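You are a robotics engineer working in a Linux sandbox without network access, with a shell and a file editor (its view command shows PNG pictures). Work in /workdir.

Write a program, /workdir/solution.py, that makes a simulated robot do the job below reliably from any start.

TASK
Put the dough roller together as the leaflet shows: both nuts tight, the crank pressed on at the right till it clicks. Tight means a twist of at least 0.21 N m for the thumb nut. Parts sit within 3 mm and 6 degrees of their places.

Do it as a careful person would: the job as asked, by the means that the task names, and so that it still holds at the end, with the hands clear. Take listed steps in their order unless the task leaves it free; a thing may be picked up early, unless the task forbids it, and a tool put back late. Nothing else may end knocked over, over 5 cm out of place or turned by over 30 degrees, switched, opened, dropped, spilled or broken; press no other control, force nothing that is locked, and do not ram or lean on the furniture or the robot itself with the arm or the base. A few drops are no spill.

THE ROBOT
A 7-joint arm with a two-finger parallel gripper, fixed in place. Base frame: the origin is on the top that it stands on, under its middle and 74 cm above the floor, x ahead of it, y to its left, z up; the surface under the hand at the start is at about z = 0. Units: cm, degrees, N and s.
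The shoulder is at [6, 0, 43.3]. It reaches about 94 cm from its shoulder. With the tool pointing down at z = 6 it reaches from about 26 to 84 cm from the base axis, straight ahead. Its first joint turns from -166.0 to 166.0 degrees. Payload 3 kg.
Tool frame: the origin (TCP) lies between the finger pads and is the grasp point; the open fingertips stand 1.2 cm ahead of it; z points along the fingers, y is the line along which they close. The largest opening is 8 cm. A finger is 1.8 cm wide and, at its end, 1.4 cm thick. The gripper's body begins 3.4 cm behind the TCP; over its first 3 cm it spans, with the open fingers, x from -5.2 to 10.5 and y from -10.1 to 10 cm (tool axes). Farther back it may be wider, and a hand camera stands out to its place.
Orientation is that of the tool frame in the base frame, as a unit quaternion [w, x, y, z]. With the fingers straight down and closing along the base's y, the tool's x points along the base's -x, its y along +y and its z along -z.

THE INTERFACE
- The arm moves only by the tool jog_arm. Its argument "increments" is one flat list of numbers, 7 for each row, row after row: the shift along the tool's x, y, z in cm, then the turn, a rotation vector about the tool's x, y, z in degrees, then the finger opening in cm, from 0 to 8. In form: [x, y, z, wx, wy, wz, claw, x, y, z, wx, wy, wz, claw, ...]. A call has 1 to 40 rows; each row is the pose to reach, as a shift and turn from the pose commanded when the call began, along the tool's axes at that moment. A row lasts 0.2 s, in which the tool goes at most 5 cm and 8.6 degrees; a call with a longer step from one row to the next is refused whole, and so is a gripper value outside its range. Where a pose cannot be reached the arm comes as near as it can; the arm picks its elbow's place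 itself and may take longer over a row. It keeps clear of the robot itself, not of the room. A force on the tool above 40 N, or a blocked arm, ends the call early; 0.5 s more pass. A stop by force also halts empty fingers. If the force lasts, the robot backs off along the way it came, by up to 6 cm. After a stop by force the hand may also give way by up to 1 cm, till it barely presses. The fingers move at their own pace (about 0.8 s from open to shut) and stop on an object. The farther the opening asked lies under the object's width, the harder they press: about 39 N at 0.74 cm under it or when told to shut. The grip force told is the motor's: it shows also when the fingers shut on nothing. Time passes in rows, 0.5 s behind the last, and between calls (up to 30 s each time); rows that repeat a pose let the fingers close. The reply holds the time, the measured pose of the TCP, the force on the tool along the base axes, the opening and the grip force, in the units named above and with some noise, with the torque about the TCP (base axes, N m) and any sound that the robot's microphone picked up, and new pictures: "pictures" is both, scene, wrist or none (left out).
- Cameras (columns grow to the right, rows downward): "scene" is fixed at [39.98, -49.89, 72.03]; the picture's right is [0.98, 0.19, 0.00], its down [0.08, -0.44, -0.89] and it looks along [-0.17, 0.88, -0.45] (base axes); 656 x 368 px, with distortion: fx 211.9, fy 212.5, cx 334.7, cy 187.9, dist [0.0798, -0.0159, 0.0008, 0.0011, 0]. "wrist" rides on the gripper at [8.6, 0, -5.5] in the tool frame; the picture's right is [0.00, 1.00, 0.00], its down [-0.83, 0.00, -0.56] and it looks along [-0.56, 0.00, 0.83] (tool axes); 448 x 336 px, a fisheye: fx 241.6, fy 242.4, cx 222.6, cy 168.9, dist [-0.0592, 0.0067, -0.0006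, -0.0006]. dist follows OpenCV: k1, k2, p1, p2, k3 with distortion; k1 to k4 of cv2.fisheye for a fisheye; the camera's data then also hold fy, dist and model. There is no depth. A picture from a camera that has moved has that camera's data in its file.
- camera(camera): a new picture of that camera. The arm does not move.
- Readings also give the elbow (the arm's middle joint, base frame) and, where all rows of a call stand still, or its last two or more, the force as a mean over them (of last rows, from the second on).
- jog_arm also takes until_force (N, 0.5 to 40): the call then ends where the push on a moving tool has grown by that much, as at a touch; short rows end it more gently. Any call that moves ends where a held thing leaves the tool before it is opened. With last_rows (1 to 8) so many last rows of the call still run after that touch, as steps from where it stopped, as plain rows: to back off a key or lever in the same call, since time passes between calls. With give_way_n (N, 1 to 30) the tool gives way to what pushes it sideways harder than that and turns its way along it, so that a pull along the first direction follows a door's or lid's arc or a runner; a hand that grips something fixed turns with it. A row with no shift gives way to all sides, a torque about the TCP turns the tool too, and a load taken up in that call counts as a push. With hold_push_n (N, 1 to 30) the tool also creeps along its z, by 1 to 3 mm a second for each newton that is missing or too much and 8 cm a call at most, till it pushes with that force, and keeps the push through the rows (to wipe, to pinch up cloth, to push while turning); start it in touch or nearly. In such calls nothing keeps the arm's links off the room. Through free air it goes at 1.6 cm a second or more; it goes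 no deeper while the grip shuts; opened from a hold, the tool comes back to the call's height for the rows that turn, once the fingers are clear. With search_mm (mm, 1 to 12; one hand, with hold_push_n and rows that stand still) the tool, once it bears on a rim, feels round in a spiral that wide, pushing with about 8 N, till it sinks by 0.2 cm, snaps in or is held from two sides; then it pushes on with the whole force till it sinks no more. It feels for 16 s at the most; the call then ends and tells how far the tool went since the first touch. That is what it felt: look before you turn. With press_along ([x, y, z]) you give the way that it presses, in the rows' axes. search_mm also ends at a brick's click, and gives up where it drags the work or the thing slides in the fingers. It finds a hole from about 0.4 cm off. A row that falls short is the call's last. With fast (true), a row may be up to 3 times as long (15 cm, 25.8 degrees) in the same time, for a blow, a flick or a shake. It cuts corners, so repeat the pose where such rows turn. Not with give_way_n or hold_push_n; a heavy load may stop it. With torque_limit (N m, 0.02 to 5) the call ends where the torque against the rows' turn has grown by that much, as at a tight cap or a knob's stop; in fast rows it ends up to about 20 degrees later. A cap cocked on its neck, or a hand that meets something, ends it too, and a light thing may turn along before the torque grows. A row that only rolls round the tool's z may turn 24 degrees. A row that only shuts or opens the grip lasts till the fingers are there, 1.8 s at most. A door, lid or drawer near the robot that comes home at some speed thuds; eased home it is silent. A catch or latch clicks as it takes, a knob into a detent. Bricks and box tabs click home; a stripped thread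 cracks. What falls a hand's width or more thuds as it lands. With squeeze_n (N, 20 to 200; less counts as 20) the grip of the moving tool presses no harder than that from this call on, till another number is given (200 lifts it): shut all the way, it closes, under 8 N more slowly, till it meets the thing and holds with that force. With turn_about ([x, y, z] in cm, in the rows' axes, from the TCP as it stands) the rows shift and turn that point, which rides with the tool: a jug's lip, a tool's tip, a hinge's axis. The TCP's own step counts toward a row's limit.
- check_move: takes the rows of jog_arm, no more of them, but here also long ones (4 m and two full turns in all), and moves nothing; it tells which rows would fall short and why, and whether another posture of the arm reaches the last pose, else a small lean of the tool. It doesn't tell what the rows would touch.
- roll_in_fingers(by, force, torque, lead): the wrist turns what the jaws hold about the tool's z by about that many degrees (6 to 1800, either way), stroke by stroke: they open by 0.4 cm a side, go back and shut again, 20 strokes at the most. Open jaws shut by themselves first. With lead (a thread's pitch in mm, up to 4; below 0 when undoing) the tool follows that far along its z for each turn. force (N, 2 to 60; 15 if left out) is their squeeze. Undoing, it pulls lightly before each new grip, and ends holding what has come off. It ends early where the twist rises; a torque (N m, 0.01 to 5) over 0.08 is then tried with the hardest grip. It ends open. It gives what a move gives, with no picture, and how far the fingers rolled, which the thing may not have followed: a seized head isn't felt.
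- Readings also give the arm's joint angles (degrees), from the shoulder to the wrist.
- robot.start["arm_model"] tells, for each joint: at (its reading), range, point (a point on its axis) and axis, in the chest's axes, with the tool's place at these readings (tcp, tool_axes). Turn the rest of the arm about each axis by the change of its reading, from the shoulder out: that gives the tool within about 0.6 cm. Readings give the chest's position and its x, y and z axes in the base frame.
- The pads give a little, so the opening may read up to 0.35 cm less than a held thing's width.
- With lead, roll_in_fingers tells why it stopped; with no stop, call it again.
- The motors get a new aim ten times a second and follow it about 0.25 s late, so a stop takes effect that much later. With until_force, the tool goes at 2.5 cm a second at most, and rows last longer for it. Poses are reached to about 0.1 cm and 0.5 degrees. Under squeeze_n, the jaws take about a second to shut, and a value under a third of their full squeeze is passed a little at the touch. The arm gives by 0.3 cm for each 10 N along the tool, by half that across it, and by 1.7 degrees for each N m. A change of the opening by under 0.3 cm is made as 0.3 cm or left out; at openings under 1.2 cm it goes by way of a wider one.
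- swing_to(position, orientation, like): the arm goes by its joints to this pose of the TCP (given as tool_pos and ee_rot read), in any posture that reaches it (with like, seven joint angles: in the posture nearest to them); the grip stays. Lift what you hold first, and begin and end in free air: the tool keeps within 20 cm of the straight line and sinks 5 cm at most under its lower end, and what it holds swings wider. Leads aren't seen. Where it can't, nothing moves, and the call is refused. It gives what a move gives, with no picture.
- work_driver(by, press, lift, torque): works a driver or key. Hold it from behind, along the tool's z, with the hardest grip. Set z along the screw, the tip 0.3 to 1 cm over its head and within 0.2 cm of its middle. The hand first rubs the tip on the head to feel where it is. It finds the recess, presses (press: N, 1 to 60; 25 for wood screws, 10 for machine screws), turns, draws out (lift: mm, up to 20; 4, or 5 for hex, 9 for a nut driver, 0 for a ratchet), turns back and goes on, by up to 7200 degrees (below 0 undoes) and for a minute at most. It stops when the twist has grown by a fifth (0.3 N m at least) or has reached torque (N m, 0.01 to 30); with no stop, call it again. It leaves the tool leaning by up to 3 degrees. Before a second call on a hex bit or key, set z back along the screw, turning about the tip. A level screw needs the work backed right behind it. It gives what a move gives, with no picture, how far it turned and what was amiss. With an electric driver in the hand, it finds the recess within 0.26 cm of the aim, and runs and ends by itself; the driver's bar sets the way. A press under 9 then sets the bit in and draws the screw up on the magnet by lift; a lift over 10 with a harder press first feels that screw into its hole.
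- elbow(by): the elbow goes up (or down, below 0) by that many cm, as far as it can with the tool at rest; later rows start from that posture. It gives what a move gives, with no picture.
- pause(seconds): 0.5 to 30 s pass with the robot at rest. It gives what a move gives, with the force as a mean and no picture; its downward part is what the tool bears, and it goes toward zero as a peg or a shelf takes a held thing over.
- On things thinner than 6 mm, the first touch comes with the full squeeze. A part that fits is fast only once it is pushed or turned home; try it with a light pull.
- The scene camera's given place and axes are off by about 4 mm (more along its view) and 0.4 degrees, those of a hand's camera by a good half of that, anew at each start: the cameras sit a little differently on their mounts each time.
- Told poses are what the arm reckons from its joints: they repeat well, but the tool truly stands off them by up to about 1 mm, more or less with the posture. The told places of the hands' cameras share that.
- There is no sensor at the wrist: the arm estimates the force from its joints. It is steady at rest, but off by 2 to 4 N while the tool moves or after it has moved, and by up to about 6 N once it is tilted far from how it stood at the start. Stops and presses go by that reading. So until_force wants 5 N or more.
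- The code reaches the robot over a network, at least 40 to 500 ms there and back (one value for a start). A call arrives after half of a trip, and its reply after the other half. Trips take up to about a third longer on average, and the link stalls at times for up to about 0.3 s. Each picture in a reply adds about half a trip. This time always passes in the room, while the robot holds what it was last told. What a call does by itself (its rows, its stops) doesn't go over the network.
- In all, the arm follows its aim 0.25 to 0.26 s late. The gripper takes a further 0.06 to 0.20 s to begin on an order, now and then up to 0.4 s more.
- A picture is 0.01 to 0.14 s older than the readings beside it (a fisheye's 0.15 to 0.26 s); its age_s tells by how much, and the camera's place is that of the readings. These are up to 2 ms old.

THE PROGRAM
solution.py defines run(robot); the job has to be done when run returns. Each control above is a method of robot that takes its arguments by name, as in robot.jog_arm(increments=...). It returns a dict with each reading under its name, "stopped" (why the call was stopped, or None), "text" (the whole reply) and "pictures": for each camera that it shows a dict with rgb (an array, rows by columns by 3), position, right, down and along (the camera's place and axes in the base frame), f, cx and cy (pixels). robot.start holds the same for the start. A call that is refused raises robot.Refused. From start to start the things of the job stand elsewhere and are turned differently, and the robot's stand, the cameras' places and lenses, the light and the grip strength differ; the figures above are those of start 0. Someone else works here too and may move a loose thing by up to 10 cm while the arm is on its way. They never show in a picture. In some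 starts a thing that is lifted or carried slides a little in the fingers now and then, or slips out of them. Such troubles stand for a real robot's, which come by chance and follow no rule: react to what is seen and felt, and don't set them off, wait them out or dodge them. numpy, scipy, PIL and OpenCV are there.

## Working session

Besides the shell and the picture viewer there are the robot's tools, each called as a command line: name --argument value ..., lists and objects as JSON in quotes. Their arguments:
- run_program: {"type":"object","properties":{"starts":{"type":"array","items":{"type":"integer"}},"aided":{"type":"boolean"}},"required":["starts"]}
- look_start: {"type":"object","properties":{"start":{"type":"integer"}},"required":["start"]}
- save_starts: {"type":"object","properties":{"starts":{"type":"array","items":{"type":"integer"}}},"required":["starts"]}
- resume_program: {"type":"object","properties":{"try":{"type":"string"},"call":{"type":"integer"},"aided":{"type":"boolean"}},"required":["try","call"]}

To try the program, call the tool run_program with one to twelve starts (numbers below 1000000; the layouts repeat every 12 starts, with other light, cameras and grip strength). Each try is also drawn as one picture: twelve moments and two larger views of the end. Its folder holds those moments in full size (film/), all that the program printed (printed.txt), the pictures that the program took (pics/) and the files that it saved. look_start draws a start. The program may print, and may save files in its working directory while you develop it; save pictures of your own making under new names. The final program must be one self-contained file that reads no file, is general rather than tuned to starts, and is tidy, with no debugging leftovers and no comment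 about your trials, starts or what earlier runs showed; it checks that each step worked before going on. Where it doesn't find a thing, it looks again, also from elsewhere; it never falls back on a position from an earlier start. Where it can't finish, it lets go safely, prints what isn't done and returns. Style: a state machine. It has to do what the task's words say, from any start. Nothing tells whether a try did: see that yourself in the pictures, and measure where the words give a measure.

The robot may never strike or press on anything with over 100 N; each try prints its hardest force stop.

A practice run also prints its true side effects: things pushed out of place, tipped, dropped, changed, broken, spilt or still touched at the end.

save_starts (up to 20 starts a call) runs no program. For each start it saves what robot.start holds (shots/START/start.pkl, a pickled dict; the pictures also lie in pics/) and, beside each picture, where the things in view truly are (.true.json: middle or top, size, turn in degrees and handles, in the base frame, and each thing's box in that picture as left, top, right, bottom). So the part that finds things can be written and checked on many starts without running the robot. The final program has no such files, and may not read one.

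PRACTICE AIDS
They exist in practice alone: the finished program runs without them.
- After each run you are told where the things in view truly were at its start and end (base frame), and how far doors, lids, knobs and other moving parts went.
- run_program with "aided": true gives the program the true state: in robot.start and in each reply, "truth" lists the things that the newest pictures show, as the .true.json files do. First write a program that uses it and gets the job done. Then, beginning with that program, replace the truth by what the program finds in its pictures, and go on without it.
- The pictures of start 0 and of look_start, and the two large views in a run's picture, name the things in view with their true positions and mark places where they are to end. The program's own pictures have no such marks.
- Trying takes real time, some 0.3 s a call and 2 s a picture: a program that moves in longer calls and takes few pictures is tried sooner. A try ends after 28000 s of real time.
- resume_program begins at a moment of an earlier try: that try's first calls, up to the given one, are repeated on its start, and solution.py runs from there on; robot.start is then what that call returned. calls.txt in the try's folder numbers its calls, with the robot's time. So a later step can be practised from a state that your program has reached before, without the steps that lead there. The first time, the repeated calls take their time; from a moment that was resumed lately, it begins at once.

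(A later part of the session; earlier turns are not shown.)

```bash
cd /workdir && n=$(grep -n "^class Trouble\|^class Job" solution.py | tail -1 | cut -d: -f1); sed -n "$n,+430p" solution.py
```

```text
class Job:
    """A state machine: each state is a method that returns the next one, or raises Trouble."""

    def __init__(self, robot):
        self.arm = Arm(robot)
        self.kinematics = self.arm.kinematics
        self.things, self.steps = [Thing(STAND, np.eye(4))], leaflet_steps()
        self.bearing = heading(self.arm.pose[:3, 3])
        self.hue = self.base = self.table = None
        self.step = self.thing = self.grip = self.take = self.leave = self.place = self.lands = None
        self.dragged = self.raked = self.held = self.in_hand = self.way_out = self.lost_at = None
        self.troubles = self.jams = 0

    def run(self):
        state = self.find_base
        while state:
            state = self.advance(state)

    def advance(self, state):
        try:
            return state()
        except FAULTS as trouble:
            print(f"Trouble in '{state.__name__}': {trouble}")
            self.troubles += 1
            return self.give_up if self.troubles > MOST_TROUBLES else self.recover

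    # ---- what is known

    def others(self, *left_out):
        return [t for t in self.things if t not in left_out and t is not self.held]

    def bodies(self, *left_out):
        bodies = [t.body for t in self.others(*left_out)]
        if self.held and self.held not in left_out:
            bodies.append((self.held.kind.shape, self.arm.pose @ self.in_hand))
        return bodies

    def missing(self):
        counts = {kind: count - sum(t.kind is kind for t in self.things) for kind, count in KIT.items()}
        return {kind: count for kind, count in counts.items() if count > 0}

    def lacking(self):
        """The missing kinds that the job cannot do without. The rollers mostly hide their rest."""
        return [kind for kind in self.missing() if kind is not REST]

    def centre(self):
        """The middle of the region in which things are looked for."""
        return apply(turn(Z, self.bearing), 54 * X)

    def built(self):
        return [t for t in self.things if t.seated or t is self.base]

    def forget(self, thing, point):
        self.things.remove(thing)
        self.lost_at = point

    def seat(self):
        """The pose in which the part is to end, with the base where it was last seen."""
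        return self.base.pose @ self.place

    def planner(self, thing):
        return Planner(self.kinematics, self.things, thing, self.step, self.base.pose)

    def plan(self):
        """The best way to bring a part for the step to its place, or first to a spot of the table."""
        parts, built = [t for t in self.things if t.kind is self.step.kind and not t.seated], Room(self.built())
        in_the_way = [t for t in parts if built.gap(t.kind.shape, [t.pose], 0.5) < 0.5]
        return self.plan_for(in_the_way) or self.plan_for([t for t in parts if t not in in_the_way])

    def plan_for(self, parts):
        planners, best = [self.planner(t) for t in parts], None
        for planner in planners:
            best = planner.direct(planner.thing.pose, best.cost if best else np.inf) or best
        for planner in planners:
            if best is None or (best.grip.cost > 2.5 and best.lands is None):
                staged = planner.staged(self.table.spots(self.others(planner.thing)))
                best = staged if staged and (best is None or staged.cost < best.cost + 1) else best
        for planner in planners if best is None else ():
            best = planner.cleared(self.table.spots(self.others(planner.thing)))
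            best = best or planner.dragged(self.table)
            if best:
                self.troubles += 1
                break
        return best

    def far(self, thing):
        return np.linalg.norm((thing.middle - self.kinematics.shoulder)[:2]) > HANDY

    def plan_raking(self):
        """A plan that borrows the empty roller rest to sweep in a part from afar, or first makes room for that."""
        loose = [t for t in self.others(*self.built()) if t.kind.pinches]
        rest = next((t for t in self.things if t.kind is REST), None)
        part = next((t for t in loose if t.kind is self.step.kind and self.far(t)), None)
        if rest is None or part is None or any(t.kind in (PLAIN, DRIVE) for t in loose):
            return None
        self.troubles += 1
        near = [t for t in loose if 0 < np.linalg.norm(t.middle - part.middle) < 24]
        plan = len(near) == 1 and self.planner(near[0]).cleared(self.table.spots(self.others(*near)))
        for grip in () if plan else rake_grips():
            stop = self.planner(rest).on_table(rest.pose, grip)
            if stop and self.planner(part).sweep(grip, self.table):
                return Plan(rest, grip, stop, stop, rest.pose, raked=part)
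        return plan or None

    # ---- moving and looking

    def must(self, stopped):
        if stopped:
            raise Trouble(stopped)

    def travel(self, joints, claw=None):
        """Brings the hand and its load to a posture, round everything that is known. False if there is no way."""
        arm = self.arm
        load = self.held and (self.held.kind.shape, self.in_hand)
        hand = hand_shape(round(max(claw or 0, arm.width), 1), True)
        nearby = apart(arm.pose, self.kinematics.forward(joints)[0])[0] < 5
        way = route(self.kinematics, Room(self.others()), arm.joints, joints, hand, load,
                    36 if self.base is None else 0 if nearby or load else 16)
        if way is None:
            return False
        up, across, down = way
        self.way_out = None
        self.must(arm.through(up, pace=1.5) or arm.swing(across))
        self.way_out = arm.aim
        if claw is not None and abs(claw - arm.width) > 0.3:
            arm.grip(claw)
        self.must(arm.through(down, pace=0.5, until_force=10))
        return True

    def go_to(self, stop, claw=None):
        if not self.travel(stop.joints, claw):
            raise Trouble("there is no free way")
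        self.way_out = self.arm.aim

    def look(self):
        view = self.arm.look()
        return view if self.hue is None else tint(view, self.hue)

    def tour(self, poses):
        """Views from those of the poses that the hand gets to."""
        views = []
        for pose in poses:
            joints = self.kinematics.solve(pose)
            if joints is not None and self.travel(joints, None if self.held else OPEN):
                views.append(self.look())
                if self.held:
                    views[-1].hand.append((self.held.kind.shape, views[-1].tool @ self.in_hand))
        return views

    def look_round(self, point, height, outlooks=ROUND):
        """Views of a point from all round. An outlook out of reach is swung about the point toward the robot."""
        about, poses = shift(point[0], point[1]) @ turn(Z, heading(point)), []
        for x, y, z, tilt, roll in outlooks:
            swung = (about @ turn(Y, -back) @ shift(x, y, height + z) @ turn(Y, tilt) @ turn(Z, roll) @ DOWN
                     for back in (0, 18, 32, 45))
            poses += itertools.islice((T for T in swung if self.kinematics.solve(T) is not None), 1)
        return self.tour(poses)

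    def overlook(self, outlooks):
        views = self.tour([outlook(self.bearing + aside, *rest) for aside, *rest in outlooks])
        if not views:
            raise Trouble("there is no free way to look over the table")
        return views

    def locate(self, thing, views):
        """Fits a lying thing near its last known pose; tells whether it is there."""
        others = self.bodies(thing, self.held)
        fit = settle([thing.body], views, others, shift(*thing.middle), *LYING)
        match = outline_match(thing.kind.shape, fit.move @ thing.pose, views, others)
        strictness = 0.65 if thing.examined or not thing.kind.pinches else 1.0
        if min(match / 0.18, fit.support / 0.42, (fit.support + match) / 0.72) < strictness:
            return False
        thing.pose = fit.move @ thing.pose
        return True

    def confirm(self, thing, complaint):
        """Looks at a lying thing, and forgets it if it is not there."""
        views = [self.look()]
        if not self.locate(thing, views):
            self.forget(thing, thing.middle)
            raise Trouble(f"the {thing.kind.name} {complaint}")
        thing.pose = right_side_up(thing.kind, thing.pose, views, self.bodies(thing), 8)

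    def locate_base(self, views):
        """The same for the base with all that is built on it."""
        x, y = self.base.pose[:2, 3]
        self.move_base(shift(x, y) @ turn(Z, heading(self.base.pose[:, 0])) @ inverse(self.base.pose))
        firm = [t for t in self.built() if t.kind in (BASE, BLOCK, TOP, BAR)]
        fit = settle([t.body for t in firm], views, self.bodies(*firm), self.base.pose @ shift(z=8), *STANDING)
        if fit.support < 0.4:
            return False
        self.move_base(fit.move)
        return True

    def move_base(self, move):
        for thing in self.built():
            thing.pose = move @ thing.pose

    def locate_held(self, view):
        """Finds how the part lies in the fingers."""
        if not self.holding():
            raise Trouble(f"the {self.held.kind.name} has left the fingers")
        pose = in_fingers(self.held.kind.shape, view.tool @ self.in_hand, view, self.bodies(self.held))
        self.in_hand = inverse(view.tool) @ pose

    def holding(self):
        return self.arm.width > max(0.5 * self.grip.width, self.grip.width - 0.7)

    def let_go(self, claw):
        self.held.pose = self.arm.pose @ self.in_hand
        self.held = None
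        self.arm.aim = self.arm.pose
        self.arm.grip(claw)

    def take_stock(self, views):
        """Forgets the things that the views miss in their places, and looks in them for what is missing."""
        centre = self.centre()
        if not self.locate_base(views):
            whole = machine(self.built(), self.base.pose)
            for found in find(whole, whole.rests, 1, views, self.others(*self.built()), centre, 35):
                pose = min((found.pose @ twin for twin in whole.twins), key=lambda T: apart(T, self.base.pose)[1])
                self.move_base(pose @ inverse(self.base.pose))
        for thing in self.others(*self.built()):
            if thing.kind not in KIT or self.locate(thing, views):
                continue
            if thing.kind.pinches:
                self.forget(thing, thing.middle)
                continue
            for found in find(thing.kind, thing.kind.rests, 1, views, self.others(thing), centre, 48):
                thing.pose = found.pose
        for kind, count in self.missing().items():
            found = find(kind, kind.rests, count, views, self.others(), centre, 48)
            self.things += [thing for thing in found if kind is LEAFLET or self.table.depth(thing.middle) > -2]

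    def check_shelves(self, views):
        """The shelves stand loose in their sockets: the step of one that has been knocked out is open again."""
        for step in self.steps:
            if step.kind is SHELF and step.done and step.repeats < 2:
                shelf = step.part
                fit = refine([shelf.body], views, self.bodies(shelf), shelf.pose, SEATED[0])
                if fit.seen > 100 and fit.merit < 0.45:
                    print(f"The {step.name} has left its place.")
                    self.forget(shelf, shelf.middle)
                    step.part, step.done, step.repeats = None, False, step.repeats + 1

    # ---- states: getting to know the table

    def find_base(self):
        views = []
        for aside in (0, -28, 28, -56, 56, -84, 84):
            views += self.overlook([(aside, 46, 38, 28)])
            hue = table_hue(views)
            for base in find(BASE, BASE.rests, 1, [tint(v, hue) for v in views], self.things, np.zeros(3), 85):
                self.bearing = heading(base.middle)
                return self.survey
        raise Trouble("the base is not found")

    def survey(self):
        views = self.overlook(SURVEY)
        self.hue = table_hue(views)
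        views = [tint(view, self.hue) for view in views]
        for kind, count in self.missing().items():
            self.things += find(kind, kind.rests[:1], count, views, self.things, self.centre(), 48)
        self.base = next((t for t in self.things if t.kind is BASE), None)
        if self.base is None:
            self.things = self.things[:1]
            raise Trouble("the base is not found")
        self.table = Table(views, self.things, self.base.middle)
        close = self.look_round(self.base.middle, 22)
        marks = [t for t in self.things if t.kind in (BASE, BLOCK, TOP)]
        self.arm.mount, poses = calibrate(close, [t.body for t in marks], self.arm.mount)
        for thing, pose in zip(marks, poses):
            thing.pose = pose
        for view in views:
            view.remount(self.arm.mount)
        self.base.pose = right_way_round(BASE, self.base.pose, close, self.bodies(self.base))
        self.take_stock(views + close[:1])
        return self.search if self.lacking() else self.choose

    def search(self):
        """Looks over the table anew, then closely at what is new or lost, and farther while something is missing."""
        views, known = self.overlook(SURVEY), list(self.things)
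        self.take_stock(views)
        if not self.held:
            self.check_shelves(views)
        points = [self.base.middle if self.lost_at is None else self.lost_at] if self.lacking() else []
        points += [t.middle for t in self.things if t not in known]
        if points:
            views += self.look_round(points[0], 18)
            self.take_stock(views)
            for thing in [t for t in self.things if t not in known and t.kind.pinches]:
                thing.pose = find_tumbled(thing.kind, views, self.others(thing), self.table, thing.middle, thing.pose)
            for kind in [kind for kind in self.lacking() if kind.pinches]:
                pose = find_tumbled(kind, views, self.others(), self.table, points[0])
                self.things += [] if pose is None else [Thing(kind, pose)]
            for thing in self.things:
                thing.examined = thing not in known
        if self.lacking():
            self.take_stock(views + self.tour([outlook(self.bearing + aside, *rest) for aside, *rest in FARTHER]))
        return self.carry if self.held else self.choose

    # ---- states: bringing a part

    def choose(self):
        """Takes up the first open step of the leaflet and plans it."""
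        self.step = next((s for s in self.steps if not s.done), None)
        if self.step is None:
            return self.inspect
        if self.troubles > MOST_TROUBLES:
            return self.give_up
        if self.step.part:
            self.thing = self.step.part
            return self.screw
        plan = self.plan()
        if plan is None or (plan.dragged and self.troubles > 3):
            plan = self.plan_raking() or plan
        if plan is None:
            raise Trouble(f"no {self.step.kind.name} is {'found' if self.step.kind in self.missing() else 'in reach'}")
        self.thing, self.grip, self.take, self.leave = plan.thing, plan.grip, plan.take, plan.leave
        self.lands, self.dragged, self.raked = plan.lands, plan.dragged, plan.raked
        self.place = inverse(self.base.pose) @ plan.leave.pose if plan.lands is None else None
        return self.approach

    def approach(self):
        self.go_to(self.take, self.take.claw)
        self.confirm(self.thing, "is not where it was")
        if np.any(np.greater(apart(self.thing.pose, self.take.pose), (0.8, 20))):
            return self.choose
        return self.drag if self.dragged else self.grasp

    def drag(self):
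        """Presses on the part and draws it over the table."""
        arm, stroke = self.arm, (self.lands - self.take.pose)[:3, 3]
        tool = self.thing.pose @ self.grip.pose
        arm.through([shift(*self.take.out * 0.15) @ tool, tool, raised(tool, -0.5)], pace=0.3, until_force=6)
        if abs(arm.pose[2, 3] - tool[2, 3]) > 0.4:
            raise Trouble(f"the fingers did not meet the {self.thing.kind.name} as they should")
        self.way_out = shift(*stroke + self.leave.out) @ tool
        self.must(arm.bear([arm.aim] * 5, 8) or arm.bear(line(arm.aim, shift(*stroke) @ arm.aim, 0.4), 8))
        self.must(arm.go(self.way_out, pace=1.0))
        arm.grip(OPEN)
        self.thing.pose = self.lands
        self.confirm(self.thing, "did not come along as it should")
        return self.choose

    def pinch(self, out):
        """Comes down on the part from the shift out and shuts the fingers on it."""
        arm, tool = self.arm, self.thing.pose @ self.grip.pose
        self.must(arm.through([shift(*out * 0.8) @ tool, tool], pace=0.4, until_force=8))
        arm.grip(0.0)
        if not -0.45 < arm.width - self.grip.width < 0.25:
            raise Trouble(f"the fingers did not shut on the {self.thing.kind.name} as they should")
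        self.held, self.in_hand, self.thing.examined = self.thing, inverse(self.grip.pose), False

    def grasp(self):
        arm, thing = self.arm, self.thing
        at_risk = self.table.depth(thing.middle) < 10 or np.hypot(*thing.middle[:2]) > 75
        inward = 6 * at_risk * unit((self.base.middle - thing.middle) * (1, 1, 0))
        corners = self.planner(thing).lift(self.grip, self.take, inward)
        thing.failed_grips.append(self.grip.pose)
        self.pinch(self.take.out)
        self.way_out = corners[-1]
        self.must(arm.through(corners, pace=0.5, until_force=14))
        self.locate_held(self.look())
        thing.failed_grips.pop()
        return self.rake if self.raked else self.carry

    def rake(self):
        """Sweeps the far part in, stroke by stroke, with the side of the roller rest."""
        arm, part = self.arm, self.raked
        for _ in range(10):
            sweep = self.far(part) and self.planner(part).sweep(Grip(inverse(self.in_hand), arm.width, 0), self.table)
            if not sweep:
                break
            stop, way = sweep
            tool = stop.pose @ inverse(self.in_hand)
            self.go_to(stop)
            self.must(arm.go(tool, pace=0.3, until_force=8))
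            self.way_out = shift(*stop.out) @ raised(tool, STROKE, way)
            there_and_back = [raised(tool, STROKE + RUN_UP, way), raised(tool, STROKE, way)]
            self.must(arm.through(there_and_back, pace=0.3, until_force=12))
            part.pose = raised(part.pose, STROKE, way)
            self.confirm(part, "did not come along as it should")
        return self.carry

    def carry(self):
        """Takes the part before its place, or over a spot of the table if it is held unfit for that."""
        planner, grip = self.planner(self.held), Grip(inverse(self.in_hand), self.grip.width, 0)
        slid = np.any(np.greater(apart(grip.pose, self.grip.pose), (0.4, 5)))
        if self.place is not None and self.jams >= 2:
            self.held.failed_grips.append(self.grip.pose)
            self.place = self.leave = None
        elif self.place is not None and (self.troubles or slid):
            self.leave = planner.in_place(grip)
            self.place = self.leave and inverse(self.base.pose) @ self.leave.pose
        elif self.leave and slid:
            self.leave = planner.on_table(self.leave.pose, grip)
        if self.leave is None:
            self.leave = planner.anywhere(grip, self.table.spots(self.others()))
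            if self.leave is None:
                raise Trouble(f"there is no place for the {self.held.kind.name}")
            self.lands = self.held.kind.grounded(self.leave.pose)
        self.grip = grip
        self.go_to(self.leave)
        return self.lay_down if self.place is None else self.align

    def lay_down(self):
        arm, leave = self.arm, self.leave
        self.locate_held(self.look())
        tool = leave.pose @ inverse(self.in_hand)
        arm.through([shift(*leave.out * 0.8) @ tool, tool, raised(tool, -0.2)], pace=0.3, until_force=6)
        self.let_go(leave.claw)
        self.thing.pose, self.jams = self.lands, 0
        self.must(arm.go(self.way_out, pace=1.0))
        self.confirm(self.thing, "does not lie as it was laid")
        return self.choose

    # ---- states: building it in

    def align(self):
        """Lines the part up with its place, both seen in one view."""
        for _ in range(3):
            view = self.look()
            self.locate_held(view)
            if not self.locate_base([view]):
                raise Trouble("the base is not where it was")
            if np.any(np.greater(apart(inverse(self.in_hand), self.grip.pose), (0.5, 6))):
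                return self.carry
            before = shift(*self.leave.out) @ self.seat() @ inverse(self.in_hand)
            close = np.all(np.less(apart(before, self.arm.pose), (0.45, 2.5)))
            self.must(self.arm.go(before, pace=0.3, until_force=10))
```

```bash
cd /workdir && sed -n "2095,2285p" solution.py
```

```text
            self.way_out = before
            if close:
                break
        return self.press if self.step.kind is CRANK else self.insert

    def left(self):
        """How far the held part still is from its place, along its way."""
        return (self.arm.pose @ self.in_hand - self.seat())[:3, 3] @ unit(self.leave.out)

    def insert(self):
        """Lowers the part into its place, and feels for the way where it catches."""
        arm, short = self.arm, self.leave.short
        for _ in range(4):
            arm.go(raised(arm.aim, (short or -0.3) - self.left()), pace=0.25, until_force=7)
            if self.step.kind is BAR and self.holding() and self.left() < 1.2:
                arm.wiggle(10)
            if not self.holding():
                self.held = None
                return self.withdraw
            if self.left() > short + self.step.slack:
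                view = self.look()
                self.locate_held(view)
                self.locate_base([view])
            if self.left() < short + self.step.slack:
                self.let_go(self.leave.claw)
                return self.withdraw
            arm.feel(-Z, 6, 4)
        self.jams += 1
        raise Trouble(f"the {self.step.name} does not go in")

    def press(self):
        """Pushes the crank on till it clicks, with less force than would shift the machine."""
        arm, way = self.arm, unit(self.leave.out)
        arm.sounds.clear()
        for force in (7, 7, 11, 15):
            arm.go(raised(arm.aim, -0.1 - 0.04 * force - self.left(), way), pace=0.12, until_force=force)
            if not self.holding():
                break
            if any(word in sound for sound in arm.sounds for word in ("snap", "click")) and self.left() < 0.5:
                self.let_go(self.leave.claw)
                return self.withdraw
            if self.left() > 1.0:
                arm.feel(-way, 8, 3)
        self.jams += 1
        raise Trouble("the crank does not click on")

    def withdraw(self):
        arm = self.arm
        arm.grip(self.leave.claw)
        along = unit(self.leave.out)
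        self.must(arm.go(raised(arm.aim, (self.way_out - arm.aim)[:3, 3] @ along, along), pace=1.0))
        return self.verify

    def verify(self):
        """Sees that the part sits in its place, from further outlooks if the first leaves a doubt."""
        thing, views, (freedom, spans) = self.thing, [self.look()], SEATED
        guesses = [(np.eye(4), height) for height in {0, self.leave.short}]
        if thing.kind is CRANK:  # it swings round by its weight
            guesses, freedom, spans = [(twin, 0) for twin in CRANK.twins], [0.1] * 3 + [5, 1, 1], {3: (8, 2)}

        def fitted(twin, height):
            pose = raised(self.seat() @ twin, height)
            fit = settle([(thing.kind.shape, pose)], views, self.bodies(thing), pose, freedom, spans)
            return fit, fit.move @ pose, self.seat() @ twin

        thing.pose = self.seat()
        for more in (False, True):
            if more:
                views += self.look_round(thing.middle, 22, ROUND[:3])
                self.locate_base(views)
            fit, pose, seat = max((fitted(*guess) for guess in guesses), key=lambda entry: entry[0].merit)
            off, height = as_step(inverse(seat) @ pose), (pose - seat)[2, 3]
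            if fit.merit > (0.3 if more else 0.5) and np.abs(off[:2]).max() < 0.35 and np.abs(off[4:]).max() < 5:
                if -0.35 - THREAD_LENGTH * (thing.kind is NUT) < height < self.step.slack:
                    thing.pose, thing.seated, self.step.part = seat, True, thing
                    return self.screw if thing.kind is NUT else self.finish_step
                if height > 0 and more and self.troubles < MOST_TROUBLES:
                    thing.pose = pose
                    return self.reseat
        self.forget(thing, thing.middle)
        raise Trouble(f"the {self.step.name} is not in its place")

    def reseat(self):
        """Takes hold again of a part that sticks over its place."""
        planner, height = self.planner(self.thing), (self.thing.pose - self.seat())[2, 3]
        stops = [(grip, planner.into(self.seat(), grip)) for grip in planner.grips(self.seat())[:40]]
        stops = [(grip, stop) for grip, stop in stops if stop and stop.short < height]
        self.troubles += 1
        if not stops:
            raise Trouble(f"the {self.step.name} sticks where the fingers do not get to it")
        self.grip, self.leave = min(stops, key=lambda entry: entry[0].cost + entry[1].cost)
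        self.go_to(self.leave, self.leave.claw + 0.3)
        self.pinch(self.leave.out - height * Z)
        return self.insert

    def screw(self):
        """Rolls the nut down its post till the twist rises."""
        arm, nut = self.arm, self.thing
        bottom = self.base.pose @ self.step.place @ shift(z=-THREAD_LENGTH)
        over = shift(*bottom[:3, 3]) @ shift(z=THREAD_LENGTH + 4.0) @ turn(Z, heading(bottom[:, 3])) @ DOWN
        joints = self.kinematics.solve(over)
        if joints is None or not self.travel(joints, 4.5):
            raise Trouble("there is no free way")
        self.way_out, stopped = over, None
        for _ in range(8):
            view = self.look()
            self.locate_base([view])
            bottom = self.base.pose @ self.step.place @ shift(z=-THREAD_LENGTH)
            fit = settle([nut.body], [view], self.bodies(nut), nut.pose, *ON_THREAD)
            if fit.support < 0.4:
                self.troubles += 1
                self.step.part, nut.seated = None, False
                return self.verify if self.troubles < MOST_TROUBLES else self.give_up
            nut.pose = fit.move @ nut.pose
            height = nut.pose[2, 3] - bottom[2, 3]
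            if stopped and height < 0.3:
                return self.tighten
            tool = shift(*apply(nut.pose, (0, 0, 1.5)) - over[:3, 3]) @ over
            self.must(arm.go(tool, claw=4.5, pace=0.4, until_force=8))
            if stopped:
                arm.roll(-180, 0.3)
            stopped = arm.roll(int(np.clip(3600 * height / THREAD_PITCH_MM + 540, 540, 1800)), 0.3)
        raise Trouble("the nut does not run down")

    def tighten(self):
        """Turns on in small steps till the twist, which one reading tells only roughly, is well over tight."""
        arm = self.arm
        arm.go(arm.aim @ turn(Z, -12), claw=4.5)
        idle = np.mean([arm.twist(3) for _ in range(4)])
        arm.grip(0.0)
        twists = [arm.twist(3) - idle for _ in range(3)]
        while np.mean(twists[-3:]) < 2 * TIGHT and len(twists) < 20:
            twists.append(arm.twist(3) - idle)
        arm.grip(4.5)
        self.must(arm.go(raised(arm.aim, 4.0), pace=1.0))
        if np.convolve(twists, np.ones(3) / 3, "valid").max() < 1.3 * TIGHT:
            raise Trouble("the nut does not get tight")
        return self.finish_step

    def finish_step(self):
        self.step.done, self.troubles, self.jams, self.lost_at = True, 0, 0, None
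        return self.choose

    # ---- states: trouble and the end

    def recover(self):
        """Backs out the way that the hand came, and looks again."""
        arm = self.arm
        if self.held and not self.holding():
            thing, self.held = self.held, None
            if self.place is not None and np.hypot(*(arm.pose @ self.in_hand - self.seat())[:2, 3]) < 1.0:
                return self.withdraw  # it may have slid home
            self.forget(thing, arm.pose[:3, 3])
        if not self.held and arm.claw < arm.width + 0.3 < OPEN:
            arm.grip(max(arm.width, self.grip.width if self.grip else 0) + 1.0)
        arm.go(raised(arm.aim, 3.0) if self.way_out is None else self.way_out, pace=0.5, until_force=15)
        if self.held and self.holding():
            self.locate_held(self.look())
        return self.find_base if self.base is None else self.search

    def give_up(self):
        try:
            if self.held and self.holding():
                self.place = self.leave = None
                self.carry()()
        except FAULTS as trouble:
            print(f"Trouble in laying down: {trouble}")
        try:
            if self.held:
                self.arm.go(raised(self.arm.aim, 1.3 - self.arm.aim[2, 3]), pace=0.4, until_force=6)
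                self.let_go(self.arm.width + 1.0)
            self.rise()
        except FAULTS as trouble:
            print(f"Trouble in letting go: {trouble}")
        print("Not done:", ", ".join(s.name for s in self.steps if not s.done) or "nothing")

    def rise(self):
        self.arm.go(raised(self.arm.aim, max(28 - self.arm.aim[2, 3], 0)), pace=0.5, until_force=10)

    def inspect(self):
        """A last look over the whole, which leaves the hand well clear of it."""
        views = self.overlook(SURVEY)
        if self.locate_base(views):
            self.check_shelves(views)
        if not all(step.done for step in self.steps):
            return self.search
        print("The dough roller is put together: both nuts are tight and the crank has clicked on.")


def run(robot):
    Job(robot).run()
```

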